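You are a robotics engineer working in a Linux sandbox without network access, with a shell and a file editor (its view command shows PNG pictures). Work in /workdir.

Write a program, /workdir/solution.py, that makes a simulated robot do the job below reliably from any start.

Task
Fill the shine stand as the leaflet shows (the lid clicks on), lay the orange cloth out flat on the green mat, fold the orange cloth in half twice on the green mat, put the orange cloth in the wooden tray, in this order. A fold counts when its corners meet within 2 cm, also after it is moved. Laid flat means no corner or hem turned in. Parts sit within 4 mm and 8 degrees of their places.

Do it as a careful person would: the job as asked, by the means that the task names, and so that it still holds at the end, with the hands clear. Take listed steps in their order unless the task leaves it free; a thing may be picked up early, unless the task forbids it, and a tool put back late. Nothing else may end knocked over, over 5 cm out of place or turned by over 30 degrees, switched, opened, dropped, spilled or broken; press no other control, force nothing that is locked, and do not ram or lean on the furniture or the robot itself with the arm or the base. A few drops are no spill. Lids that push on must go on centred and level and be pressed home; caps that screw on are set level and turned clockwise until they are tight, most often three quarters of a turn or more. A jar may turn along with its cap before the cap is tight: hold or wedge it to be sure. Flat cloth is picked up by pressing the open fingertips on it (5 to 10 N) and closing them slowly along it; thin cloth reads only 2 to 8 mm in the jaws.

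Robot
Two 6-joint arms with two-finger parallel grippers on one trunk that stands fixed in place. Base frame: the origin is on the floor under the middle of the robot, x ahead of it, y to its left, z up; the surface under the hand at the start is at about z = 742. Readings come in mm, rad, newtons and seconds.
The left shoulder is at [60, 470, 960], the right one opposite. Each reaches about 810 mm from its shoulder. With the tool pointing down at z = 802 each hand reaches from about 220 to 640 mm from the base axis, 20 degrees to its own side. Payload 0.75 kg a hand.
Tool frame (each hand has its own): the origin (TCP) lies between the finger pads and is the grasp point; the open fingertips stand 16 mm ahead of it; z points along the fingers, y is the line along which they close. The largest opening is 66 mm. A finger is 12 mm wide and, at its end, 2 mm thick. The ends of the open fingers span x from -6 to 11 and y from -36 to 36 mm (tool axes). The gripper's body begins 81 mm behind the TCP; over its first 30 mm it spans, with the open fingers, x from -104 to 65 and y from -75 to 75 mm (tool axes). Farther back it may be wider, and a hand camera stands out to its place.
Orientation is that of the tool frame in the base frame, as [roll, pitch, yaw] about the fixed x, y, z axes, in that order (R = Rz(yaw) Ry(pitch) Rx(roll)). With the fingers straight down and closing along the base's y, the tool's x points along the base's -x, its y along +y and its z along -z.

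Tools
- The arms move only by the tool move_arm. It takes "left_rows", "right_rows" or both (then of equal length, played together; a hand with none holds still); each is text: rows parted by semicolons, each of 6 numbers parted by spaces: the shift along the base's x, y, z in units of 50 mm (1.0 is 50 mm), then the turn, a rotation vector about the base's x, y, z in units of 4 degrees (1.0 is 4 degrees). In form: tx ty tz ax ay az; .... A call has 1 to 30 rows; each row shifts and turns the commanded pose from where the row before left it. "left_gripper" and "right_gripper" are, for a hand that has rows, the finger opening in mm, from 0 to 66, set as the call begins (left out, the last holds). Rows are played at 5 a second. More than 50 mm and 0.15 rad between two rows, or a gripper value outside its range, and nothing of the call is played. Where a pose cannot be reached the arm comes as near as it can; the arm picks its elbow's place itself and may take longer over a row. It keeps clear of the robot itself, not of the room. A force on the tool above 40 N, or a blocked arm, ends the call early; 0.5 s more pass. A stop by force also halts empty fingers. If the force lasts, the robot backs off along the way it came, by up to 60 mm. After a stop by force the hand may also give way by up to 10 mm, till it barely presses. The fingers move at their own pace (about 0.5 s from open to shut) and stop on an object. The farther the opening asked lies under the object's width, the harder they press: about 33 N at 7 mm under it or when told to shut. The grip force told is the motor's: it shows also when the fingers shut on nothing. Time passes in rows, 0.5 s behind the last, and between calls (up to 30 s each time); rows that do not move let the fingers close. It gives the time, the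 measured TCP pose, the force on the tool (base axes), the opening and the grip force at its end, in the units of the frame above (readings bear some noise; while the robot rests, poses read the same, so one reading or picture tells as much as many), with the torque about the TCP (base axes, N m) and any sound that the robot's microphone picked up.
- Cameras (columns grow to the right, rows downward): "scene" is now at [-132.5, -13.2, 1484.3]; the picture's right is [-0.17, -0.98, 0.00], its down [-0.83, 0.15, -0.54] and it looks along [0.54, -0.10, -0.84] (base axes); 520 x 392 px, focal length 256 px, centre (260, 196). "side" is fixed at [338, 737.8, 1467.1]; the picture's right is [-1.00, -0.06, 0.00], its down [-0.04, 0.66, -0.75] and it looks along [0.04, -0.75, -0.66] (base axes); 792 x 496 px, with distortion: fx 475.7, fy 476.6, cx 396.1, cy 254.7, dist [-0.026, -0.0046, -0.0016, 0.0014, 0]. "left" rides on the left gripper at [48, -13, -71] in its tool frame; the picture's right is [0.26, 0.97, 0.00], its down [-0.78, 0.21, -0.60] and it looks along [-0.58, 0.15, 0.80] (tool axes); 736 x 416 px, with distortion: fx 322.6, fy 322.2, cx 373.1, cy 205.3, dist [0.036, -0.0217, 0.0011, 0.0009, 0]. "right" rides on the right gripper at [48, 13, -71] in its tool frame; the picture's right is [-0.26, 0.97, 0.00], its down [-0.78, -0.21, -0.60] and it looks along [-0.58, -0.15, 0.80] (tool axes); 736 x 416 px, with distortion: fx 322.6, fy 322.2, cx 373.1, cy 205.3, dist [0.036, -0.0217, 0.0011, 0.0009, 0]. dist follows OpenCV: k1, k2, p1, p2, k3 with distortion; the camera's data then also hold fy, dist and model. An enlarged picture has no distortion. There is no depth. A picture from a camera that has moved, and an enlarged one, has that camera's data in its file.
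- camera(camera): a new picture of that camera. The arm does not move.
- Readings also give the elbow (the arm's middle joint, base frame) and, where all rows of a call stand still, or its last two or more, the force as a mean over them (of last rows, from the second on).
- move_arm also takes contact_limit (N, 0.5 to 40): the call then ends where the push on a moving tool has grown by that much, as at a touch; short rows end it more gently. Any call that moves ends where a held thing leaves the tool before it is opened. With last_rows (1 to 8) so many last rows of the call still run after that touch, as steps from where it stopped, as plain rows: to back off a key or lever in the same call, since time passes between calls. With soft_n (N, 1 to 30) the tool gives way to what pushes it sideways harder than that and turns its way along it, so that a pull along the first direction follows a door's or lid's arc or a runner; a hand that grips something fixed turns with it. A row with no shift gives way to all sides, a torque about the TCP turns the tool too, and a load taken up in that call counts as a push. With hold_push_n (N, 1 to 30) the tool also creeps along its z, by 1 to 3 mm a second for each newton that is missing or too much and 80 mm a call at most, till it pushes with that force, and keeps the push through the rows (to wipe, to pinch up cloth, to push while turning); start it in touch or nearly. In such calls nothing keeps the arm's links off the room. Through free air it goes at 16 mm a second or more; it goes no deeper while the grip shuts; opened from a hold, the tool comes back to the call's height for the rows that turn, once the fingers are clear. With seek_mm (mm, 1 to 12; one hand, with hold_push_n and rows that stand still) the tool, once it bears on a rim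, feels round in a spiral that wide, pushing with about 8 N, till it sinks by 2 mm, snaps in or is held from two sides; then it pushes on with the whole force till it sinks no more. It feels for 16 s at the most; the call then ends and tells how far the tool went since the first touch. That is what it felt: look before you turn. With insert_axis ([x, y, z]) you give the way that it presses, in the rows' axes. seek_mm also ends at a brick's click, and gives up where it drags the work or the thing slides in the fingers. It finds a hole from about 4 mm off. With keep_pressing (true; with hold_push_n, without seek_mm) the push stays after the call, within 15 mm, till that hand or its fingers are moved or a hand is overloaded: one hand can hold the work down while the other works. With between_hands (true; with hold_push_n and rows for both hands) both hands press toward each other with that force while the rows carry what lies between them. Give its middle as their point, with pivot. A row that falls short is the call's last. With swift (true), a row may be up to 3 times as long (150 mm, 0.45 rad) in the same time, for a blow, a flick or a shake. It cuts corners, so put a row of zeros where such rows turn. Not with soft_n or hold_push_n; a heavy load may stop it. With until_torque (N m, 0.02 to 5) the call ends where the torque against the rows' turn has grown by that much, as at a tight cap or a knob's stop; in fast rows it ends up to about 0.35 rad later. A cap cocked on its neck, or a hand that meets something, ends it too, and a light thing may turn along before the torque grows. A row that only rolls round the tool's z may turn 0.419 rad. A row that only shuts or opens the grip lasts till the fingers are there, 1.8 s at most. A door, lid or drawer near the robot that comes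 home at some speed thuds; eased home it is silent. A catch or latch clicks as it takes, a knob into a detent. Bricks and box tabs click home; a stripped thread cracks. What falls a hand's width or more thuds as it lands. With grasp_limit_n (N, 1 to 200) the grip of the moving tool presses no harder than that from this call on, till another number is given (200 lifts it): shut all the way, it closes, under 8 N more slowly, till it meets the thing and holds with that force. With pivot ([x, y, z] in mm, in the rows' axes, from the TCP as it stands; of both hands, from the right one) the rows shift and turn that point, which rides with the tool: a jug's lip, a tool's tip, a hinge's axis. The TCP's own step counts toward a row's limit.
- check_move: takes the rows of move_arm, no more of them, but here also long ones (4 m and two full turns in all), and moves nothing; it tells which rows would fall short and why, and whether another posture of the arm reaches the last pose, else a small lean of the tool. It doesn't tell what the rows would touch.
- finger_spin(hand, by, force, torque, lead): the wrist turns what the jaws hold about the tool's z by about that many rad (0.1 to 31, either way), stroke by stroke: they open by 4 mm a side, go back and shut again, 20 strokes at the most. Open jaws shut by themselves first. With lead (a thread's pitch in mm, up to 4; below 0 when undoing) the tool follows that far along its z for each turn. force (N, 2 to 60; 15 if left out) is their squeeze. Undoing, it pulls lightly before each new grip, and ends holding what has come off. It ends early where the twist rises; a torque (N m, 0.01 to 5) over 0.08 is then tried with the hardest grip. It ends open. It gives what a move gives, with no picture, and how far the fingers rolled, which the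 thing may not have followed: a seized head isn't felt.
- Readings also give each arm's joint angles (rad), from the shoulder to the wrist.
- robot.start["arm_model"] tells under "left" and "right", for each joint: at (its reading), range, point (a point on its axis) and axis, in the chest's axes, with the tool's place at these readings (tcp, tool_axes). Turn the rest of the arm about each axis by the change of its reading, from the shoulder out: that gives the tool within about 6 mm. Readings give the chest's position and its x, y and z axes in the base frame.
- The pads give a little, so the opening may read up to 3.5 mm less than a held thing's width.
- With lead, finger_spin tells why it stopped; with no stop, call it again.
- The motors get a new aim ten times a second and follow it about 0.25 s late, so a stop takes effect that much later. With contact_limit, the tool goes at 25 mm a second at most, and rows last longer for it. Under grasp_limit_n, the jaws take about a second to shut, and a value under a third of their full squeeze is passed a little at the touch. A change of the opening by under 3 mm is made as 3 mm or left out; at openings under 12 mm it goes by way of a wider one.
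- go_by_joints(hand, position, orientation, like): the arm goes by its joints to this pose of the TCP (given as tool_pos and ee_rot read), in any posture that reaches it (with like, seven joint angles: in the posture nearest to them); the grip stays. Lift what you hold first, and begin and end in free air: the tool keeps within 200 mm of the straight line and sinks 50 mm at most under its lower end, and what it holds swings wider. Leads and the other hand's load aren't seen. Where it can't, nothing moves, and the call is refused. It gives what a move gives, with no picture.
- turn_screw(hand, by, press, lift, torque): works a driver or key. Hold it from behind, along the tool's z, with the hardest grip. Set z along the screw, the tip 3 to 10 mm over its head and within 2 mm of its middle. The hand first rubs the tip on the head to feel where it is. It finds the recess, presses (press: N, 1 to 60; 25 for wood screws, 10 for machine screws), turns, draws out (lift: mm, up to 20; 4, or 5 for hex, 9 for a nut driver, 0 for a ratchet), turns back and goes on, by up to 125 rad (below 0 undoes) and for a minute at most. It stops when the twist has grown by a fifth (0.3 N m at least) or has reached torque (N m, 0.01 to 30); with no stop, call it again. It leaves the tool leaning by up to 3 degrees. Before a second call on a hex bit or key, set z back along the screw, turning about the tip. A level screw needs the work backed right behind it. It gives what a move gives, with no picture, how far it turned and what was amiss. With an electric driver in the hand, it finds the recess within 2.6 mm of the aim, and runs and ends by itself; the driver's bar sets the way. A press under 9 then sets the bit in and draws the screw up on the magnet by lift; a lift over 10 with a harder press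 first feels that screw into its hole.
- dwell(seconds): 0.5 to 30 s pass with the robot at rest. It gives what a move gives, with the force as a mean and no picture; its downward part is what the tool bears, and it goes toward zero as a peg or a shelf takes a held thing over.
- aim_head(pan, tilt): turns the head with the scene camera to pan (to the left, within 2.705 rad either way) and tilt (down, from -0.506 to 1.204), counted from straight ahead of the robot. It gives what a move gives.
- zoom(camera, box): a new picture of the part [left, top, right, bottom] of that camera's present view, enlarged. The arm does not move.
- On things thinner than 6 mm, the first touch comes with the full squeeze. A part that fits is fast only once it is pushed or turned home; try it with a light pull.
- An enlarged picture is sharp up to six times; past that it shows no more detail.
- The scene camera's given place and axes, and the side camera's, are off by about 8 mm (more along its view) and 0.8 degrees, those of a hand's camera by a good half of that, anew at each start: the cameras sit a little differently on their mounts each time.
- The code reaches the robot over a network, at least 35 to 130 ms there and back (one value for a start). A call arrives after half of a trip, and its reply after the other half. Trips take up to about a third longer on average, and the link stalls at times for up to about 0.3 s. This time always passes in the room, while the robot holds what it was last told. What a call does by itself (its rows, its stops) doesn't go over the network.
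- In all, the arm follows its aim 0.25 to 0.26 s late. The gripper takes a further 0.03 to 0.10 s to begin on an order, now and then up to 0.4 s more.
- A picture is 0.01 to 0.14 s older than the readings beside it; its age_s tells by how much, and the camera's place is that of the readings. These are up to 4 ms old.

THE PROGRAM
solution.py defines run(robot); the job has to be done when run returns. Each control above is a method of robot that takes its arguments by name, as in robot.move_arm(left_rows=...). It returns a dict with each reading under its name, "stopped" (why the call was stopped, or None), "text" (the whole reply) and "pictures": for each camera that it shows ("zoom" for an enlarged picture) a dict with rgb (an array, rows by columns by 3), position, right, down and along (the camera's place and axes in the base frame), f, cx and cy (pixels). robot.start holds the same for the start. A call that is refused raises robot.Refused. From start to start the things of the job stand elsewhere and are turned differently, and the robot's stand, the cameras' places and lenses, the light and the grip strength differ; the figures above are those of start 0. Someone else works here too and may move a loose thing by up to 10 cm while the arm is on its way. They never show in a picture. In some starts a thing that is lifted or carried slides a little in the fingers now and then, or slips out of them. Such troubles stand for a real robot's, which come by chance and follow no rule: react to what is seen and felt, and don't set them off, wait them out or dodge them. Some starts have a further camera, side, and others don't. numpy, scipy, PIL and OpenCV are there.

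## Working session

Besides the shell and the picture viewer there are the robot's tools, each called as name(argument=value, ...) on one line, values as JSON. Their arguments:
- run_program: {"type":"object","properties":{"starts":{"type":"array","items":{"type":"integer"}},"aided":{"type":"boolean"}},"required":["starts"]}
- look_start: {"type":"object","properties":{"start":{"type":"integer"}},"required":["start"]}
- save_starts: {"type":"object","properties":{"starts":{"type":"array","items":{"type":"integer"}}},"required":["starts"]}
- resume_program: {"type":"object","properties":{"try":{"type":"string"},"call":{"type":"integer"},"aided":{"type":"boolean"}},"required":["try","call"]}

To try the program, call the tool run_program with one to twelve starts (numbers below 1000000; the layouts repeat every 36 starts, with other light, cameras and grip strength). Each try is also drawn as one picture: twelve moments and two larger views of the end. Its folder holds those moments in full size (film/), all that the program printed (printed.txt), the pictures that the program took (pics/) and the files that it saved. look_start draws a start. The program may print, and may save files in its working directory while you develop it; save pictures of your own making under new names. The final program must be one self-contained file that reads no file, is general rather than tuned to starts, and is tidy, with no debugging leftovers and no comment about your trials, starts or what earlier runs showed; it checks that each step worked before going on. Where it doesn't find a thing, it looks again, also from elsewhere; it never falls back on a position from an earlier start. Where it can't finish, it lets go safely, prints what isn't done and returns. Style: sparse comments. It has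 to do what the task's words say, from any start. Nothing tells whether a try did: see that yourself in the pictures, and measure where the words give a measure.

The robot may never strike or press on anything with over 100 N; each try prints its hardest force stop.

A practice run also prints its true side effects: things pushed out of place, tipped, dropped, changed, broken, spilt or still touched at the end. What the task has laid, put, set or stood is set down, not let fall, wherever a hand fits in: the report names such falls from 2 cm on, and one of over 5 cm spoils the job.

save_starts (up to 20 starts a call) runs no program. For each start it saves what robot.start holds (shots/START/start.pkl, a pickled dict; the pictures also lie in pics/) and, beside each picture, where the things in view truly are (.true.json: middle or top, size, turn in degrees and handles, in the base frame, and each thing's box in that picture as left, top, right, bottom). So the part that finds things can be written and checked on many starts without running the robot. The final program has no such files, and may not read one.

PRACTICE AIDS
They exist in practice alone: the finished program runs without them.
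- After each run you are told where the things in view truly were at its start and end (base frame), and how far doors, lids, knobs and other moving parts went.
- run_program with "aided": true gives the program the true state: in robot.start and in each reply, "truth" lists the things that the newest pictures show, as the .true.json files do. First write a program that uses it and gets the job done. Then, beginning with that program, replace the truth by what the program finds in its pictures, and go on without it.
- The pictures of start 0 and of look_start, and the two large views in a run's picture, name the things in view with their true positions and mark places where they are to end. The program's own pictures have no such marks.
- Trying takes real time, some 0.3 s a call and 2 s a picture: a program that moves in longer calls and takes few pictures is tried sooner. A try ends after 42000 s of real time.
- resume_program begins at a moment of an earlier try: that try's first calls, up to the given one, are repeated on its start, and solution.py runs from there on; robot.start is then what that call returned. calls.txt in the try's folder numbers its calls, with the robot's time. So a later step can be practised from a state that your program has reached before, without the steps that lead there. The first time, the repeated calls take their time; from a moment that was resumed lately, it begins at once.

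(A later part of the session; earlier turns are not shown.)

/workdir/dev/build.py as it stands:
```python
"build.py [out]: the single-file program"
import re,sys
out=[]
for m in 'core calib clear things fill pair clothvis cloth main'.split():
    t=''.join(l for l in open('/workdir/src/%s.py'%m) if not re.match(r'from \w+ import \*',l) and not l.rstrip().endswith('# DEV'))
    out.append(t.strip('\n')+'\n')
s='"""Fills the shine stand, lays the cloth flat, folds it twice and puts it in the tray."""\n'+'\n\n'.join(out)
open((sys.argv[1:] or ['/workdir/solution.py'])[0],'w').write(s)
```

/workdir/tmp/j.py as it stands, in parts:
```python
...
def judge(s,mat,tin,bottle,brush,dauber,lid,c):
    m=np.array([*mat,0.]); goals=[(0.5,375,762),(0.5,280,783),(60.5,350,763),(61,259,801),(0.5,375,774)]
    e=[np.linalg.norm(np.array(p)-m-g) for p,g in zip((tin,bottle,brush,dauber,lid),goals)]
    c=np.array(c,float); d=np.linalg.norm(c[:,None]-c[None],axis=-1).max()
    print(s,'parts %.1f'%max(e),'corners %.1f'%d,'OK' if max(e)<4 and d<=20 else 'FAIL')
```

```bash
cd /workdir && ls && ls dev | head -100 && diff -r src dev/src_129; cmp solution.py dev/solution_129.py && echo same; ls runs | tail -20
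```

```text
cache
dev
pics
runs
shots
solution.py
src
start0
tmp
__pycache__
a1.py
a2.py
a3.py
a4.py
a5.py
a6.py
a7.py
a8.py
a9.py
ab.py
ab2.py
ab3.py
ab4.py
ab5.py
ab6.py
ab7.py
ac1.py
ad1.py
ad2.py
ad3.py
ad4.py
build.py
carve.py
chk.py
cloth_064.py
cloth_066.py
cloth_069.py
cloth_070.py
cloth_071.py
cloth_072.py
cloth_073.py
cloth_074.py
cloth_076.py
cloth_077.py
cloth_078.py
cloth_079.py
cloth_085.py
cloth_101.py
cloth_d2.py
cloth_flip.py
cloth_m2.py
cloth_pre_tidy.py
clothvis_076.py
colors.py
core_076.py
data.py
daub.py
dauber_fit.py
dry.py
ed.py
edge3d.py
f1b.py
f1c.py
f1check.py
fill019.py
fill024.py
fill_101.py
flatfeat.py
full.py
full_cloth.py
gain.py
gain2.py
grid.py
judge097.py
kin.py
lib0.py
light.py
lint.py
logs.sh
loss.py
mont.py
offcal.py
oldexp
pair_old.py
pat.py
rake.py
reach1.py
reach2.py
rep.py
res_stow.py
show.sh
solution_075.py
solution_098.py
solution_106.py
solution_113.py
solution_119.py
solution_123.py
solution_129.py
src_098
src_106
src_113
src_119
src_123
src_129
stages.py
stub_bush.py
stub_drop.py
stub_drop2.py
stub_jam.py
Binary files src/__pycache__/cloth.cpython-313.pyc and dev/src_129/__pycache__/cloth.cpython-313.pyc differ
diff -r src/cloth.py dev/src_129/cloth.py
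232,234c232,233
<         hem.carry(start, (170, 200), (230, 352), (far, 348), step=30, rest=7)
<         # The hands are on their way back when the hanging hem lands, so that it trails and cannot tuck under.
<         hem.go(hem.at(start, min(far - 60, 340), 288), hem.at(frame, 100, 70), step=25)
---
>         hem.carry(start, (170, 200), (230, 350), (far, 346), step=30, rest=7)
>         hem.go(hem.at(start, far, 329), hem.at(start, min(far - 60, 340), 282), hem.at(frame, 100, 70), step=25)
same
130_start956
130_start957
130_start958
130_start959
131_start952
132_start941
133_start952
134_start941
134_start948
134_start952
135_start952
136_start952
137_start464
137_start588
137_start925
137_start941
137_start944
137_start948
137_start949
137_start952
```

```bash
cd /workdir && sed -n 195,275p src/cloth.py && wc -l solution.py src/*.py
```

```text
        return hem_frame(pair[0].p, pair[1].p), Hem(self.rig, CLOTH_WIDTH - 2 * INSET - 4)

    def over_hem(self, shape, x, opening):
        """Brings the hands over the near corners, x from the hem; returns the hem's frame and the hem."""
        left, right = (corner.p for corner in shape.extremes()[:2])
        frame, hem = hem_frame(left, right), Hem(self.rig, norm(left - right) - 2 * INSET)
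        hem.go(hem.at(frame, x, 150, wider=60), hem.at(frame, x, 70, wider=10), grip=opening)
        return frame, hem

    def take_hem(self, shape):
        """Pinches two corners; of a cloth that has been folded the upper ones, with all fingers on that layer."""
        if not (self.round and shape.is_doubled()):
            return self.take_corners(shape)
        if np.diff(shape.box()[1]) < 0:
            shape = self.turn_back(shape)
        frame, hem = self.over_hem(shape, 29, BITE + 4)
        frame, hem.span = frame @ Pose([0, -4, 0]), hem.span - 8
        self.pinch(shape, hem.at(frame, 29, 3))
        if max(arm.opening for arm in self.rig.arms) > 3.1:
            raise Miss("both layers came up")
        hem.loose = 12.0
        return frame, hem

    def spread(self, shape):
        """Lifts the cloth by two corners and lays it down from the far end."""
        mat = self.mat
        _, hem = self.take_hem(shape)
        # The farther the mat is from the left shoulder, the more the cloth is turned and shifted toward that.
        shoulder = self.left.shoulder + self.left.calibration[12:]
        remote, utmost = np.clip((norm((mat.p - shoulder)[:2]) - [720, 800]) / [70, 15], 0, 1)
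        frame = mat @ Pose([max(-217 + 17 * remote - 4 * utmost, 250 - mat.p[0]), -8, 0], rot_z(0.13 * remote))
        start = frame @ Pose([0, 12 - 8 * remote + 12 * utmost, 0])
        aside = start.local(shoulder) - [0, hem.span / 2, 0]
        far = min(425 - 10 * remote, mat.p[0] + 205 - frame.p[0], aside[0] + np.sqrt(790 ** 2 - aside[1] ** 2))
        outermost = Pose([far, hem.span / 2, 0])
        start = start @ outermost.turned(0.07 * utmost) @ outermost.inverse()
        log('far', far)  # DEV
        hem.carry(start, (170, 200), (230, 352), (far, 348), step=30, rest=7)
        # The hands are on their way back when the hanging hem lands, so that it trails and cannot tuck under.
        hem.go(hem.at(start, min(far - 60, 340), 288), hem.at(frame, 100, 70), step=25)
        hem.carry(frame, (62 + hem.loose, 40, 35), step=18)
        hem.release(frame @ Pose([10 + hem.loose, 0, 0]))
        return self.see()

    def smooth(self, shape):
        """Stretches the creases out of the near corners by opening the fingers on them."""
        frame, hem = self.over_hem(shape, 21, 31)
        self.press(shape, hem.at(frame, 21, 1.5), 6)
        hem.go(hem.at(frame, 18, 1.5), rows=2, push=-6 * UP, grip=42)
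        hem.leave(frame, 18)
        return self.see()

    def flatten(self, shape):
        for _ in range(2):
            if shape.area > 0.92 * CLOTH_WIDTH * CLOTH_LENGTH:
                shape = self.smooth(shape)
                if shape.is_flat(self.leeway):
                    return shape
        raise Mishap("the cloth does not lie flat")

    def lay_free_hem(self, frame, hem):
        """Lifts the cloth and lays its hanging half down in front; returns where that hem lies."""
        hem.span -= 5
        hem.carry(frame, (110, 170), (130, 300), (120, 352), step=30)
        place = Pose([max(360, self.mat.p[0] - 140), min(-60, self.mat.p[1] + 40), MAT_Z], self.mat.R)
        hang, half = CLOTH_LENGTH - BITE, CLOTH_LENGTH / 2
        hem.carry(place, (-85, hang + 40), step=30, rest=5)
        # The hanging hem is brushed along the mat, so that it cannot tuck under.
        hem.carry(place, (-85, hang + 24), (33, hang - 25), (half + 8, hang - half + 12), step=25, rest=2)
        return place

    def turn_over(self, shape):
        """Opens the cloth out so that its other hem comes to lie in front."""
        frame, hem = self.take_hem(shape)
        place = self.lay_free_hem(Pose(frame.p, self.mat.R), hem)
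        hem.carry(place, (130, 90), (92, 22), step=18)
        hem.go(hem.at(place, 92, 22), grip=44)
        hem.leave(place, 92)
        return self.see()

    def fold_once(self, shape):
  2326 solution.py
   228 src/calib.py
    67 src/clear.py
   568 src/cloth.py
   204 src/clothvis.py
   531 src/core.py
   147 src/devlib.py
   524 src/fill.py
    36 src/main.py
    44 src/pair.py
   216 src/things.py
  4891 total
```

```bash
cd /workdir && python3 dev/build.py solution.py && python3 dev/lint.py solution.py; cp solution.py dev/solution_138.py; rm -rf dev/src_138; cp -r src dev/src_138; diff solution.py dev/solution_129.py; cat tmp/j.py
```

```text
undefined set() lines 2327
1989,1991c1989,1990
<         hem.carry(start, (170, 200), (230, 352), (far, 348), step=30, rest=7)
<         # The hands are on their way back when the hanging hem lands, so that it trails and cannot tuck under.
<         hem.go(hem.at(start, min(far - 60, 340), 288), hem.at(frame, 100, 70), step=25)
---
>         hem.carry(start, (170, 200), (230, 350), (far, 346), step=30, rest=7)
>         hem.go(hem.at(start, far, 329), hem.at(start, min(far - 60, 340), 282), hem.at(frame, 100, 70), step=25)
import numpy as np
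def judge(s,mat,tin,bottle,brush,dauber,lid,c):
    m=np.array([*mat,0.]); goals=[(0.5,375,762),(0.5,280,783),(60.5,350,763),(61,259,801),(0.5,375,774)]
    e=[np.linalg.norm(np.array(p)-m-g) for p,g in zip((tin,bottle,brush,dauber,lid),goals)]
    c=np.array(c,float); d=np.linalg.norm(c[:,None]-c[None],axis=-1).max()
    print(s,'parts %.1f'%max(e),'corners %.1f'%d,'OK' if max(e)<4 and d<=20 else 'FAIL')
```

run_program(starts=[960,961,962,963,964,965,966,967,968,969,970,971])

```text
start 960: the program ran to its end; ended at 522 s after 334 calls; force stops 0; side effects: none; picture: runs/138_start960/film.png
truly, at the start (base frame, mm): small wax tin middle [307.0, 170.0, 754.0], turned -86.0 degrees; white lotion bottle middle [352.0, 363.0, 775.0], turned 68.0 degrees; red shine brush middle [387.0, 196.0, 755.0], turned -93.0 degrees; dauber middle [405.0, 330.0, 797.0], turned -90.0 degrees; blue tin lid middle [304.0, 281.0, 745.0], turned -82.0 degrees; orange cloth middle [524.0, -139.0, 753.0], its own corners [[600.0, -29.0, 743.0], [681.0, -165.0, 743.0], [489.0, -285.0, 743.0], [337.0, -70.0, 743.0]], 53% lying open; green mat top [495.0, -100.0, 742.0], turned -90.0 degrees; wooden tray top [465.0, -450.0, 745.0], turned -90.0 degrees; steel shank middle [355.0, 450.0, 762.0], turned 0.0 degrees; cork filler middle [460.0, 450.0, 762.0], turned 0.0 degrees; pale heel lift middle [355.0, 541.0, 763.0], turned -90.0 degrees; dark heel lift middle [460.0, 541.0, 763.0], turned -90.0 degrees
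truly, at the end (base frame, mm): small wax tin middle [495.0, 276.0, 762.0], turned -132.0 degrees; white lotion bottle middle [495.0, 180.0, 783.0], turned 53.0 degrees; red shine brush middle [556.0, 250.0, 763.0], turned -89.0 degrees; dauber middle [556.0, 159.0, 801.0], turned -105.0 degrees; blue tin lid middle [495.0, 276.0, 774.0], turned -24.0 degrees; orange cloth middle [459.0, -445.0, 750.0], its own corners [[552.0, -377.0, 751.0], [543.0, -376.0, 746.0], [547.0, -378.0, 746.0], [543.0, -385.0, 750.0]], 26% lying open; green mat top [495.0, -100.0, 742.0], turned -90.0 degrees; wooden tray top [465.0, -450.0, 745.0], turned -90.0 degrees; steel shank middle [355.0, 450.0, 762.0], turned 0.0 degrees; pale heel lift middle [355.0, 541.0, 763.0], turned -90.0 degrees; cork filler middle [460.0, 450.0, 762.0], turned 0.0 degrees; dark heel lift middle [355.0, 636.0, 763.0], turned -90.0 degrees; dark heel lift middle [460.0, 541.0, 763.0], turned -90.0 degrees; wooden tray middle [465.0, -450.0, 753.0], turned -90.0 degrees; pale heel lift middle [460.0, 636.0, 763.0], turned -90.0 degrees; steel toe plate middle [566.0, 538.0, 761.0], turned -90.0 degrees
The job is done.

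start 961: the program ran to its end; ended at 568 s after 370 calls; force stops 0; side effects: none; picture: runs/138_start961/film.png
truly, at the start (base frame, mm): small wax tin middle [346.0, 109.0, 754.0], turned 102.0 degrees; white lotion bottle middle [346.0, 324.0, 775.0], turned -108.0 degrees; red shine brush middle [435.0, 107.0, 756.0], turned -115.0 degrees; dauber middle [455.0, 280.0, 797.0], turned -90.0 degrees; blue tin lid middle [374.0, 229.0, 745.0], turned 83.0 degrees; orange cloth middle [559.0, -182.0, 752.0], its own corners [[654.0, -90.0, 743.0], [704.0, -241.0, 743.0], [505.0, -317.0, 743.0], [396.0, -73.0, 743.0]], 53% lying open; green mat top [545.0, -150.0, 742.0], turned -90.0 degrees; wooden tray top [515.0, -500.0, 745.0], turned -90.0 degrees; steel shank middle [405.0, 400.0, 762.0], turned 0.0 degrees; cork filler middle [510.0, 400.0, 762.0], turned 0.0 degrees
truly, at the end (base frame, mm): small wax tin middle [545.0, 226.0, 762.0], turned 127.0 degrees; white lotion bottle middle [546.0, 129.0, 783.0], turned -124.0 degrees; red shine brush middle [607.0, 199.0, 763.0], turned -90.0 degrees; dauber middle [606.0, 110.0, 801.0], turned -96.0 degrees; blue tin lid middle [545.0, 226.0, 774.0], turned 68.0 degrees; orange cloth middle [514.0, -491.0, 750.0], its own corners [[604.0, -418.0, 752.0], [597.0, -422.0, 746.0], [601.0, -422.0, 747.0], [595.0, -424.0, 749.0]], 26% lying open; green mat top [545.0, -150.0, 742.0], turned -90.0 degrees; wooden tray top [515.0, -500.0, 745.0], turned -90.0 degrees; pale heel lift middle [405.0, 491.0, 763.0], turned -90.0 degrees; steel shank middle [405.0, 400.0, 762.0], turned 0.0 degrees; dark heel lift middle [405.0, 586.0, 763.0], turned -90.0 degrees; dark heel lift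 middle [510.0, 491.0, 763.0], turned -90.0 degrees; wooden tray middle [515.0, -500.0, 753.0], turned -90.0 degrees; cork filler middle [510.0, 400.0, 762.0], turned 0.0 degrees; pale heel lift middle [510.0, 586.0, 763.0], turned -90.0 degrees; steel toe plate middle [616.0, 488.0, 761.0], turned -90.0 degrees
The job is done.

start 962: the program ran to its end; ended at 514 s after 312 calls; force stops 0; side effects: none; picture: runs/138_start962/film.png
truly, at the start (base frame, mm): small wax tin middle [342.0, 179.0, 754.0], turned -85.0 degrees; white lotion bottle middle [315.0, 358.0, 775.0], turned -38.0 degrees; red shine brush middle [418.0, 159.0, 756.0], turned -105.0 degrees; dauber middle [405.0, 330.0, 797.0], turned -90.0 degrees; blue tin lid middle [312.0, 263.0, 745.0], turned 88.0 degrees; orange cloth middle [500.0, -114.0, 753.0], its own corners [[598.0, -26.0, 744.0], [644.0, -178.0, 743.0], [433.0, -249.0, 743.0], [340.0, -5.0, 743.0]], 51% lying open; green mat top [495.0, -100.0, 742.0], turned -90.0 degrees; wooden tray top [465.0, -450.0, 745.0], turned -90.0 degrees; steel shank middle [355.0, 450.0, 762.0], turned 0.0 degrees; cork filler middle [460.0, 450.0, 762.0], turned 0.0 degrees; pale heel lift middle [355.0, 541.0, 763.0], turned -90.0 degrees; dark heel lift middle [460.0, 541.0, 763.0], turned -90.0 degrees
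truly, at the end (base frame, mm): small wax tin middle [495.0, 276.0, 762.0], turned -54.0 degrees; white lotion bottle middle [495.0, 181.0, 783.0], turned -54.0 degrees; red shine brush middle [556.0, 250.0, 763.0], turned -90.0 degrees; dauber middle [556.0, 159.0, 801.0], turned -106.0 degrees; blue tin lid middle [495.0, 276.0, 774.0], turned 119.0 degrees; orange cloth middle [461.0, -442.0, 750.0], its own corners [[552.0, -373.0, 750.0], [542.0, -368.0, 746.0], [542.0, -369.0, 748.0], [546.0, -385.0, 750.0]], 25% lying open; green mat top [495.0, -100.0, 742.0], turned -90.0 degrees; wooden tray top [465.0, -450.0, 745.0], turned -90.0 degrees; steel shank middle [355.0, 450.0, 762.0], turned 0.0 degrees; pale heel lift middle [355.0, 541.0, 763.0], turned -90.0 degrees; cork filler middle [460.0, 450.0, 762.0], turned 0.0 degrees; dark heel lift middle [355.0, 636.0, 763.0], turned -90.0 degrees; dark heel lift middle [460.0, 541.0, 763.0], turned -90.0 degrees; wooden tray middle [465.0, -450.0, 753.0], turned -90.0 degrees; pale heel lift middle [460.0, 636.0, 763.0], turned -90.0 degrees; steel toe plate middle [566.0, 538.0, 761.0], turned -90.0 degrees
The job is done.

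start 963: the program ran to its end; ended at 465 s after 314 calls; force stops 0; side effects: none; picture: runs/138_start963/film.png
truly, at the start (base frame, mm): small wax tin middle [407.0, 178.0, 754.0], turned -120.0 degrees; white lotion bottle middle [264.0, 356.0, 775.0], turned 29.0 degrees; red shine brush middle [343.0, 288.0, 755.0], turned 103.0 degrees; dauber middle [405.0, 330.0, 797.0], turned -90.0 degrees; blue tin lid middle [471.0, 369.0, 745.0], turned -26.0 degrees; orange cloth middle [546.0, -109.0, 753.0], its own corners [[622.0, 0.0, 744.0], [702.0, -137.0, 743.0], [510.0, -255.0, 743.0], [362.0, -41.0, 743.0]], 52% lying open; green mat top [495.0, -100.0, 742.0], turned -90.0 degrees; wooden tray top [465.0, -450.0, 745.0], turned -90.0 degrees; steel shank middle [355.0, 450.0, 762.0], turned 0.0 degrees; cork filler middle [460.0, 450.0, 762.0], turned 0.0 degrees; pale heel lift middle [355.0, 541.0, 763.0], turned -90.0 degrees; dark heel lift middle [460.0, 541.0, 763.0], turned -90.0 degrees
truly, at the end (base frame, mm): small wax tin middle [495.0, 276.0, 762.0], turned -108.0 degrees; white lotion bottle middle [497.0, 179.0, 783.0], turned 32.0 degrees; red shine brush middle [555.0, 251.0, 763.0], turned 90.0 degrees; dauber middle [556.0, 159.0, 801.0], turned -92.0 degrees; blue tin lid middle [495.0, 276.0, 774.0], turned -131.0 degrees; orange cloth middle [463.0, -446.0, 750.0], its own corners [[558.0, -377.0, 751.0], [549.0, -378.0, 746.0], [550.0, -380.0, 747.0], [544.0, -382.0, 749.0]], 26% lying open; green mat top [495.0, -100.0, 742.0], turned -90.0 degrees; wooden tray top [465.0, -450.0, 745.0], turned -90.0 degrees; steel shank middle [355.0, 450.0, 762.0], turned 0.0 degrees; pale heel lift middle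 [355.0, 541.0, 763.0], turned -90.0 degrees; cork filler middle [460.0, 450.0, 762.0], turned 0.0 degrees; dark heel lift middle [355.0, 636.0, 763.0], turned -90.0 degrees; dark heel lift middle [460.0, 541.0, 763.0], turned -90.0 degrees; wooden tray middle [465.0, -450.0, 753.0], turned -90.0 degrees; pale heel lift middle [460.0, 636.0, 763.0], turned -90.0 degrees; steel toe plate middle [566.0, 538.0, 761.0], turned -90.0 degrees
The job is done.

start 964: the program ran to its end; ended at 458 s after 305 calls; force stops 0; side effects: none; picture: runs/138_start964/film.png
truly, at the start (base frame, mm): small wax tin middle [283.0, 187.0, 754.0], turned 21.0 degrees; white lotion bottle middle [306.0, 346.0, 775.0], turned 44.0 degrees; red shine brush middle [392.0, 197.0, 755.0], turned -83.0 degrees; dauber middle [405.0, 330.0, 797.0], turned -90.0 degrees; blue tin lid middle [300.0, 276.0, 745.0], turned -86.0 degrees; orange cloth middle [530.0, -152.0, 753.0], its own corners [[618.0, -53.0, 744.0], [681.0, -198.0, 743.0], [481.0, -293.0, 743.0], [353.0, -61.0, 743.0]], 52% lying open; green mat top [495.0, -100.0, 742.0], turned -90.0 degrees; wooden tray top [465.0, -450.0, 745.0], turned -90.0 degrees; cork filler middle [460.0, 450.0, 762.0], turned 0.0 degrees; steel shank middle [355.0, 450.0, 762.0], turned 0.0 degrees; dark heel lift middle [460.0, 541.0, 763.0], turned -90.0 degrees; pale heel lift middle [355.0, 541.0, 763.0], turned -90.0 degrees; steel toe plate middle [566.0, 538.0, 761.0], turned -90.0 degrees; pale heel lift middle [460.0, 636.0, 763.0], turned -90.0 degrees; dark heel lift middle [355.0, 636.0, 763.0], turned -90.0 degrees
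truly, at the end (base frame, mm): small wax tin middle [495.0, 275.0, 762.0], turned 36.0 degrees; white lotion bottle middle [495.0, 181.0, 783.0], turned 47.0 degrees; red shine brush middle [557.0, 249.0, 763.0], turned -90.0 degrees; dauber middle [555.0, 159.0, 801.0], turned -92.0 degrees; blue tin lid middle [495.0, 275.0, 774.0], turned -176.0 degrees; orange cloth middle [464.0, -443.0, 750.0], its own corners [[555.0, -374.0, 749.0], [550.0, -372.0, 746.0], [549.0, -374.0, 748.0], [541.0, -381.0, 749.0]], 25% lying open; green mat top [495.0, -100.0, 742.0], turned -90.0 degrees; wooden tray top [465.0, -450.0, 745.0], turned -90.0 degrees; steel shank middle [355.0, 450.0, 762.0], turned 0.0 degrees; pale heel lift middle [355.0, 541.0, 763.0], turned -90.0 degrees; dark heel lift middle [355.0, 636.0, 763.0], turned -90.0 degrees; cork filler middle [460.0, 450.0, 762.0], turned 0.0 degrees; dark heel lift middle [460.0, 541.0, 763.0], turned -90.0 degrees; wooden tray middle [465.0, -450.0, 753.0], turned -90.0 degrees; pale heel lift middle [460.0, 636.0, 763.0], turned -90.0 degrees; steel toe plate middle [566.0, 538.0, 761.0], turned -90.0 degrees
The job is done.

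start 965: the program ran to its end; ended at 497 s after 309 calls; force stops 0; side effects: none; picture: runs/138_start965/film.png
truly, at the start (base frame, mm): small wax tin middle [329.0, 15.0, 756.0], turned -61.0 degrees; white lotion bottle middle [286.0, 327.0, 775.0], turned -36.0 degrees; red shine brush middle [354.0, 156.0, 755.0], turned -96.0 degrees; dauber middle [355.0, 280.0, 797.0], turned -90.0 degrees; blue tin lid middle [241.0, 224.0, 745.0], turned -93.0 degrees; orange cloth middle [492.0, -172.0, 752.0], its own corners [[568.0, -63.0, 743.0], [647.0, -200.0, 743.0], [461.0, -316.0, 743.0], [307.0, -102.0, 743.0]], 52% lying open; green mat top [445.0, -150.0, 742.0], turned -90.0 degrees; wooden tray top [415.0, -500.0, 745.0], turned -90.0 degrees; steel shank middle [305.0, 400.0, 762.0], turned 0.0 degrees
truly, at the end (base frame, mm): small wax tin middle [445.0, 225.0, 762.0], turned -1.0 degrees; white lotion bottle middle [445.0, 131.0, 783.0], turned -52.0 degrees; red shine brush middle [505.0, 201.0, 763.0], turned -90.0 degrees; dauber middle [506.0, 109.0, 801.0], turned -106.0 degrees; blue tin lid middle [445.0, 225.0, 774.0], turned -123.0 degrees; orange cloth middle [412.0, -498.0, 750.0], its own corners [[502.0, -421.0, 751.0], [493.0, -429.0, 746.0], [496.0, -430.0, 747.0], [493.0, -432.0, 749.0]], 26% lying open; green mat top [445.0, -150.0, 742.0], turned -90.0 degrees; wooden tray top [415.0, -500.0, 745.0], turned -90.0 degrees; pale heel lift middle [305.0, 491.0, 763.0], turned -90.0 degrees; steel shank middle [305.0, 400.0, 762.0], turned 0.0 degrees; dark heel lift middle [305.0, 586.0, 763.0], turned -90.0 degrees; dark heel lift middle [410.0, 491.0, 763.0], turned -90.0 degrees; cork filler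 middle [410.0, 400.0, 762.0], turned 0.0 degrees; wooden tray middle [415.0, -500.0, 753.0], turned -90.0 degrees; pale heel lift middle [410.0, 586.0, 763.0], turned -90.0 degrees; steel toe plate middle [516.0, 488.0, 761.0], turned -90.0 degrees
The job is done.

start 966: the program ran to its end; ended at 531 s after 329 calls; force stops 0; side effects: none; picture: runs/138_start966/film.png
truly, at the start (base frame, mm): small wax tin middle [253.0, 162.0, 754.0], turned -27.0 degrees; white lotion bottle middle [424.0, 355.0, 775.0], turned 69.0 degrees; red shine brush middle [330.0, 236.0, 755.0], turned -81.0 degrees; dauber middle [355.0, 330.0, 797.0], turned -90.0 degrees; blue tin lid middle [237.0, 317.0, 745.0], turned 12.0 degrees; orange cloth middle [464.0, -90.0, 753.0], its own corners [[583.0, -28.0, 744.0], [589.0, -185.0, 743.0], [360.0, -202.0, 743.0], [339.0, 63.0, 743.0]], 53% lying open; green mat top [445.0, -100.0, 742.0], turned -90.0 degrees; wooden tray top [415.0, -450.0, 745.0], turned -90.0 degrees; cork filler middle [410.0, 450.0, 762.0], turned 0.0 degrees; steel shank middle [305.0, 450.0, 762.0], turned 0.0 degrees; dark heel lift middle [410.0, 541.0, 763.0], turned -90.0 degrees; pale heel lift middle [305.0, 541.0, 763.0], turned -90.0 degrees; steel toe plate middle [516.0, 538.0, 761.0], turned -90.0 degrees; wooden tray middle [415.0, -450.0, 753.0], turned -90.0 degrees
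truly, at the end (base frame, mm): small wax tin middle [446.0, 275.0, 762.0], turned -133.0 degrees; white lotion bottle middle [447.0, 180.0, 783.0], turned 55.0 degrees; red shine brush middle [505.0, 251.0, 763.0], turned -90.0 degrees; dauber middle [506.0, 159.0, 801.0], turned -90.0 degrees; blue tin lid middle [446.0, 275.0, 774.0], turned 0.0 degrees; orange cloth middle [413.0, -446.0, 750.0], its own corners [[505.0, -375.0, 751.0], [495.0, -374.0, 746.0], [496.0, -372.0, 747.0], [496.0, -386.0, 749.0]], 26% lying open; green mat top [445.0, -100.0, 742.0], turned -90.0 degrees; wooden tray top [415.0, -450.0, 745.0], turned -90.0 degrees; steel shank middle [305.0, 450.0, 762.0], turned 0.0 degrees; pale heel lift middle [305.0, 541.0, 763.0], turned -90.0 degrees; cork filler middle [410.0, 450.0, 762.0], turned 0.0 degrees; dark heel lift middle [410.0, 541.0, 763.0], turned -90.0 degrees; wooden tray middle [415.0, -450.0, 753.0], turned -90.0 degrees; dark heel lift middle [305.0, 636.0, 763.0], turned -90.0 degrees; pale heel lift middle [410.0, 636.0, 763.0], turned -90.0 degrees; steel toe plate middle [516.0, 538.0, 761.0], turned -90.0 degrees
The job is done.

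start 967: the program ran to its end; ended at 518 s after 325 calls; force stops 0; side effects: none; picture: runs/138_start967/film.png
truly, at the start (base frame, mm): small wax tin middle [326.0, 119.0, 754.0], turned -82.0 degrees; white lotion bottle middle [517.0, 304.0, 775.0], turned -162.0 degrees; red shine brush middle [414.0, 168.0, 755.0], turned -89.0 degrees; dauber middle [405.0, 280.0, 797.0], turned -90.0 degrees; blue tin lid middle [334.0, 221.0, 745.0], turned 97.0 degrees; orange cloth middle [544.0, -204.0, 753.0], its own corners [[621.0, -93.0, 743.0], [698.0, -232.0, 743.0], [509.0, -349.0, 743.0], [361.0, -131.0, 743.0]], 53% lying open; green mat top [495.0, -150.0, 742.0], turned -90.0 degrees; wooden tray top [465.0, -500.0, 745.0], turned -90.0 degrees; steel shank middle [355.0, 400.0, 762.0], turned 0.0 degrees; cork filler middle [460.0, 400.0, 762.0], turned 0.0 degrees; pale heel lift middle [355.0, 491.0, 763.0], turned -90.0 degrees
truly, at the end (base frame, mm): small wax tin middle [495.0, 226.0, 762.0], turned -131.0 degrees; white lotion bottle middle [495.0, 131.0, 783.0], turned 179.0 degrees; red shine brush middle [555.0, 201.0, 763.0], turned -90.0 degrees; dauber middle [555.0, 109.0, 801.0], turned -91.0 degrees; blue tin lid middle [495.0, 226.0, 774.0], turned 67.0 degrees; orange cloth middle [464.0, -489.0, 750.0], its own corners [[557.0, -418.0, 750.0], [546.0, -419.0, 746.0], [550.0, -421.0, 747.0], [548.0, -427.0, 749.0]], 26% lying open; green mat top [495.0, -150.0, 742.0], turned -90.0 degrees; wooden tray top [465.0, -500.0, 745.0], turned -90.0 degrees; pale heel lift middle [355.0, 491.0, 763.0], turned -90.0 degrees; steel shank middle [355.0, 400.0, 762.0], turned 0.0 degrees; dark heel lift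 middle [355.0, 586.0, 763.0], turned -90.0 degrees; dark heel lift middle [460.0, 491.0, 763.0], turned -90.0 degrees; wooden tray middle [465.0, -500.0, 753.0], turned -90.0 degrees; cork filler middle [460.0, 400.0, 762.0], turned 0.0 degrees; pale heel lift middle [460.0, 586.0, 763.0], turned -90.0 degrees; steel toe plate middle [566.0, 488.0, 761.0], turned -90.0 degrees
The job is done.

start 968: the program ran to its end; ended at 474 s after 310 calls; force stops 0; side effects: none; picture: runs/138_start968/film.png
truly, at the start (base frame, mm): small wax tin middle [475.0, 125.0, 754.0], turned 47.0 degrees; white lotion bottle middle [363.0, 171.0, 775.0], turned 76.0 degrees; red shine brush middle [460.0, 213.0, 755.0], turned 163.0 degrees; dauber middle [505.0, 280.0, 797.0], turned -90.0 degrees; blue tin lid middle [611.0, 325.0, 745.0], turned -119.0 degrees; orange cloth middle [557.0, -133.0, 753.0], its own corners [[646.0, -34.0, 744.0], [709.0, -179.0, 743.0], [503.0, -273.0, 743.0], [382.0, -41.0, 743.0]], 52% lying open; green mat top [595.0, -150.0, 742.0], turned -90.0 degrees; wooden tray top [565.0, -500.0, 745.0], turned -90.0 degrees; steel shank middle [455.0, 400.0, 762.0], turned 0.0 degrees; cork filler middle [560.0, 400.0, 762.0], turned 0.0 degrees; pale heel lift middle [455.0, 491.0, 763.0], turned -90.0 degrees; dark heel lift middle [560.0, 491.0, 763.0], turned -90.0 degrees
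truly, at the end (base frame, mm): small wax tin middle [595.0, 226.0, 762.0], turned 107.0 degrees; white lotion bottle middle [595.0, 130.0, 783.0], turned 90.0 degrees; red shine brush middle [657.0, 199.0, 763.0], turned 90.0 degrees; dauber middle [657.0, 109.0, 801.0], turned -1.0 degrees; blue tin lid middle [595.0, 226.0, 774.0], turned -89.0 degrees; orange cloth middle [565.0, -494.0, 750.0], its own corners [[652.0, -416.0, 750.0], [644.0, -419.0, 746.0], [644.0, -422.0, 748.0], [641.0, -425.0, 750.0]], 26% lying open; green mat top [595.0, -150.0, 742.0], turned -90.0 degrees; wooden tray top [565.0, -500.0, 745.0], turned -90.0 degrees; pale heel lift middle [455.0, 491.0, 763.0], turned -90.0 degrees; steel shank middle [455.0, 400.0, 762.0], turned 0.0 degrees; dark heel lift middle [455.0, 586.0, 763.0], turned -90.0 degrees; dark heel lift middle [560.0, 491.0, 763.0], turned -90.0 degrees; cork filler middle [560.0, 400.0, 762.0], turned 0.0 degrees; wooden tray middle [565.0, -500.0, 753.0], turned -90.0 degrees; pale heel lift middle [560.0, 586.0, 763.0], turned -90.0 degrees
The job is done.

start 969: the program ran to its end; ended at 475 s after 308 calls; force stops 0; side effects: none; picture: runs/138_start969/film.png
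truly, at the start (base frame, mm): small wax tin middle [288.0, 155.0, 754.0], turned -126.0 degrees; white lotion bottle middle [297.0, 330.0, 775.0], turned 93.0 degrees; red shine brush middle [396.0, 104.0, 756.0], turned -120.0 degrees; dauber middle [405.0, 280.0, 797.0], turned -90.0 degrees; blue tin lid middle [289.0, 248.0, 745.0], turned 141.0 degrees; orange cloth middle [500.0, -105.0, 752.0], its own corners [[599.0, -18.0, 744.0], [643.0, -170.0, 743.0], [437.0, -238.0, 743.0], [337.0, 7.0, 743.0]], 52% lying open; green mat top [495.0, -150.0, 742.0], turned -90.0 degrees; wooden tray top [465.0, -500.0, 745.0], turned -90.0 degrees; steel shank middle [355.0, 400.0, 762.0], turned 0.0 degrees; cork filler middle [460.0, 400.0, 762.0], turned 0.0 degrees; pale heel lift middle [355.0, 491.0, 763.0], turned -90.0 degrees
truly, at the end (base frame, mm): small wax tin middle [495.0, 225.0, 762.0], turned -96.0 degrees; white lotion bottle middle [495.0, 131.0, 783.0], turned 72.0 degrees; red shine brush middle [555.0, 200.0, 763.0], turned -90.0 degrees; dauber middle [556.0, 109.0, 801.0], turned -92.0 degrees; blue tin lid middle [495.0, 225.0, 774.0], turned 67.0 degrees; orange cloth middle [463.0, -493.0, 750.0], its own corners [[557.0, -422.0, 750.0], [545.0, -425.0, 746.0], [546.0, -427.0, 747.0], [547.0, -432.0, 749.0]], 25% lying open; green mat top [495.0, -150.0, 742.0], turned -90.0 degrees; wooden tray top [465.0, -500.0, 745.0], turned -90.0 degrees; pale heel lift middle [355.0, 491.0, 763.0], turned -90.0 degrees; steel shank middle [355.0, 400.0, 762.0], turned 0.0 degrees; dark heel lift middle [355.0, 586.0, 763.0], turned -90.0 degrees; dark heel lift middle [460.0, 491.0, 763.0], turned -90.0 degrees; wooden tray middle [465.0,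 -500.0, 753.0], turned -90.0 degrees; cork filler middle [460.0, 400.0, 762.0], turned 0.0 degrees; pale heel lift middle [460.0, 586.0, 763.0], turned -90.0 degrees; steel toe plate middle [566.0, 488.0, 761.0], turned -90.0 degrees
The job is done.

start 970: the program ran to its end; ended at 513 s after 333 calls; force stops 0; side effects: none; picture: runs/138_start970/film.png
truly, at the start (base frame, mm): small wax tin middle [304.0, 125.0, 754.0], turned -18.0 degrees; white lotion bottle middle [326.0, 237.0, 775.0], turned 108.0 degrees; red shine brush middle [390.0, 90.0, 756.0], turned -84.0 degrees; dauber middle [405.0, 280.0, 797.0], turned -90.0 degrees; blue tin lid middle [396.0, 204.0, 745.0], turned 76.0 degrees; orange cloth middle [535.0, -139.0, 753.0], its own corners [[629.0, -45.0, 744.0], [683.0, -192.0, 743.0], [484.0, -274.0, 743.0], [360.0, -42.0, 743.0]], 50% lying open; green mat top [495.0, -150.0, 742.0], turned -90.0 degrees; wooden tray top [465.0, -500.0, 745.0], turned -90.0 degrees; steel shank middle [355.0, 400.0, 762.0], turned 0.0 degrees; wooden tray middle [465.0, -500.0, 753.0], turned -90.0 degrees; cork filler middle [460.0, 400.0, 762.0], turned 0.0 degrees
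truly, at the end (base frame, mm): small wax tin middle [495.0, 226.0, 762.0], turned 11.0 degrees; white lotion bottle middle [496.0, 131.0, 783.0], turned 95.0 degrees; red shine brush middle [555.0, 201.0, 763.0], turned -90.0 degrees; dauber middle [556.0, 109.0, 801.0], turned -95.0 degrees; blue tin lid middle [495.0, 226.0, 774.0], turned -75.0 degrees; orange cloth middle [463.0, -494.0, 750.0], its own corners [[554.0, -421.0, 752.0], [550.0, -425.0, 746.0], [552.0, -427.0, 747.0], [540.0, -424.0, 751.0]], 25% lying open; green mat top [495.0, -150.0, 742.0], turned -90.0 degrees; wooden tray top [465.0, -500.0, 745.0], turned -90.0 degrees; pale heel lift middle [355.0, 491.0, 763.0], turned -90.0 degrees; steel shank middle [355.0, 400.0, 762.0], turned 0.0 degrees; dark heel lift middle [355.0, 586.0, 763.0], turned -90.0 degrees; dark heel lift middle [460.0, 491.0, 763.0], turned -90.0 degrees; cork filler middle [460.0, 400.0, 762.0], turned 0.0 degrees; wooden tray middle [465.0, -500.0, 753.0], turned -90.0 degrees; pale heel lift middle [460.0, 586.0, 763.0], turned -90.0 degrees; steel toe plate middle [566.0, 488.0, 761.0], turned -90.0 degrees
The job is done.

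start 971: the program ran to its end; ended at 502 s after 316 calls; force stops 0; side effects: none; picture: runs/138_start971/film.png
truly, at the start (base frame, mm): small wax tin middle [312.0, 240.0, 754.0], turned 143.0 degrees; white lotion bottle middle [506.0, 361.0, 775.0], turned -153.0 degrees; red shine brush middle [405.0, 204.0, 755.0], turned -109.0 degrees; dauber middle [405.0, 330.0, 797.0], turned -90.0 degrees; blue tin lid middle [297.0, 331.0, 745.0], turned 24.0 degrees; orange cloth middle [479.0, -56.0, 753.0], its own corners [[543.0, 59.0, 744.0], [635.0, -69.0, 743.0], [458.0, -205.0, 743.0], [287.0, -5.0, 743.0]], 51% lying open; green mat top [495.0, -100.0, 742.0], turned -90.0 degrees; wooden tray top [465.0, -450.0, 745.0], turned -90.0 degrees; steel shank middle [355.0, 450.0, 762.0], turned 0.0 degrees; cork filler middle [460.0, 450.0, 762.0], turned 0.0 degrees; pale heel lift middle [355.0, 541.0, 763.0], turned -90.0 degrees; dark heel lift middle [460.0, 541.0, 763.0], turned -90.0 degrees
truly, at the end (base frame, mm): small wax tin middle [495.0, 275.0, 762.0], turned 143.0 degrees; white lotion bottle middle [495.0, 181.0, 783.0], turned -168.0 degrees; red shine brush middle [555.0, 249.0, 763.0], turned -90.0 degrees; dauber middle [556.0, 159.0, 801.0], turned -94.0 degrees; blue tin lid middle [495.0, 275.0, 774.0], turned 25.0 degrees; orange cloth middle [464.0, -442.0, 750.0], its own corners [[556.0, -368.0, 749.0], [548.0, -373.0, 746.0], [550.0, -375.0, 747.0], [545.0, -380.0, 749.0]], 25% lying open; green mat top [495.0, -100.0, 742.0], turned -90.0 degrees; wooden tray top [465.0, -450.0, 745.0], turned -90.0 degrees; steel shank middle [355.0, 450.0, 762.0], turned 0.0 degrees; pale heel lift middle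 [355.0, 541.0, 763.0], turned -90.0 degrees; cork filler middle [460.0, 450.0, 762.0], turned 0.0 degrees; dark heel lift middle [355.0, 636.0, 763.0], turned -90.0 degrees; wooden tray middle [465.0, -450.0, 753.0], turned -90.0 degrees; dark heel lift middle [460.0, 541.0, 763.0], turned -90.0 degrees; pale heel lift middle [460.0, 636.0, 763.0], turned -90.0 degrees; steel toe plate middle [566.0, 538.0, 761.0], turned -90.0 degrees
The job is done.
```

```bash
cd /workdir && PYTHONPATH=tmp python3 - <<'E'
from j import judge
judge(960,(495,-100),(495,276,762),(495,180,783),(556,250,763),(556,159,801),(495,276,774),[[552.0, -377.0, 751.0], [543.0, -376.0, 746.0], [547.0, -378.0, 746.0], [543.0, -385.0, 750.0]])
judge(961,(545,-150),(545,226,762),(546,129,783),(607,199,763),(606,110,801),(545,226,774),[[604.0, -418.0, 752.0], [597.0, -422.0, 746.0], [601.0, -422.0, 747.0], [595.0, -424.0, 749.0]])
judge(962,(495,-100),(495,276,762),(495,181,783),(556,250,763),(556,159,801),(495,276,774),[[552.0, -373.0, 750.0], [542.0, -368.0, 746.0], [542.0, -369.0, 748.0], [546.0, -385.0, 750.0]])
judge(963,(495,-100),(495,276,762),(497,179,783),(555,251,763),(556,159,801),(495,276,774),[[558.0, -377.0, 751.0], [549.0, -378.0, 746.0], [550.0, -380.0, 747.0], [544.0, -382.0, 749.0]])
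judge(964,(495,-100),(495,275,762),(495,181,783),(557,249,763),(555,159,801),(495,275,774),[[555.0, -374.0, 749.0], [550.0, -372.0, 746.0], [549.0, -374.0, 748.0], [541.0, -381.0, 749.0]])
judge(965,(445,-150),(445,225,762),(445,131,783),(505,201,763),(506,109,801),(445,225,774),[[502.0, -421.0, 751.0], [493.0, -429.0, 746.0], [496.0, -430.0, 747.0], [493.0, -432.0, 749.0]])
judge(966,(445,-100),(446,275,762),(447,180,783),(505,251,763),(506,159,801),(446,275,774),[[505.0, -375.0, 751.0], [495.0, -374.0, 746.0], [496.0, -372.0, 747.0], [496.0, -386.0, 749.0]])
judge(967,(495,-150),(495,226,762),(495,131,783),(555,201,763),(555,109,801),(495,226,774),[[557.0, -418.0, 750.0], [546.0, -419.0, 746.0], [550.0, -421.0, 747.0], [548.0, -427.0, 749.0]])
judge(968,(595,-150),(595,226,762),(595,130,783),(657,199,763),(657,109,801),(595,226,774),[[652.0, -416.0, 750.0], [644.0, -419.0, 746.0], [644.0, -422.0, 748.0], [641.0, -425.0, 750.0]])
judge(969,(495,-150),(495,225,762),(495,131,783),(555,200,763),(556,109,801),(495,225,774),[[557.0, -422.0, 750.0], [545.0, -425.0, 746.0], [546.0, -427.0, 747.0], [547.0, -432.0, 749.0]])
judge(970,(495,-150),(495,226,762),(496,131,783),(555,201,763),(556,109,801),(495,226,774),[[554.0, -421.0, 752.0], [550.0, -425.0, 746.0], [552.0, -427.0, 747.0], [540.0, -424.0, 751.0]])
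judge(971,(495,-100),(495,275,762),(495,181,783),(555,249,763),(556,159,801),(495,275,774),[[556.0, -368.0, 749.0], [548.0, -373.0, 746.0], [550.0, -375.0, 747.0], [545.0, -380.0, 749.0]])
E
for s in 960 961 962 963 964 965 966 967 968 969 970 971; do echo "== $s"; cat runs/138_start$s/printed.txt; done
```

```text
960 parts 1.1 corners 12.1 OK
961 parts 1.8 corners 11.2 OK
962 parts 1.1 corners 17.9 OK
963 parts 1.8 corners 15.0 OK
964 parts 1.8 corners 15.7 OK
965 parts 1.1 corners 14.4 OK
966 parts 1.5 corners 14.4 OK
967 parts 1.1 corners 12.8 OK
968 parts 1.8 corners 14.2 OK
969 parts 1.1 corners 14.2 OK
970 parts 1.1 corners 14.4 OK
971 parts 1.1 corners 16.3 OK
== 960
The job is done.
== 961
The job is done.
== 962
The job is done.
== 963
The job is done.
== 964
The job is done.
== 965
The job is done.
== 966
The job is done.
== 967
The job is done.
== 968
The job is done.
== 969
The job is done.
== 970
The job is done.
== 971
The job is done.
```

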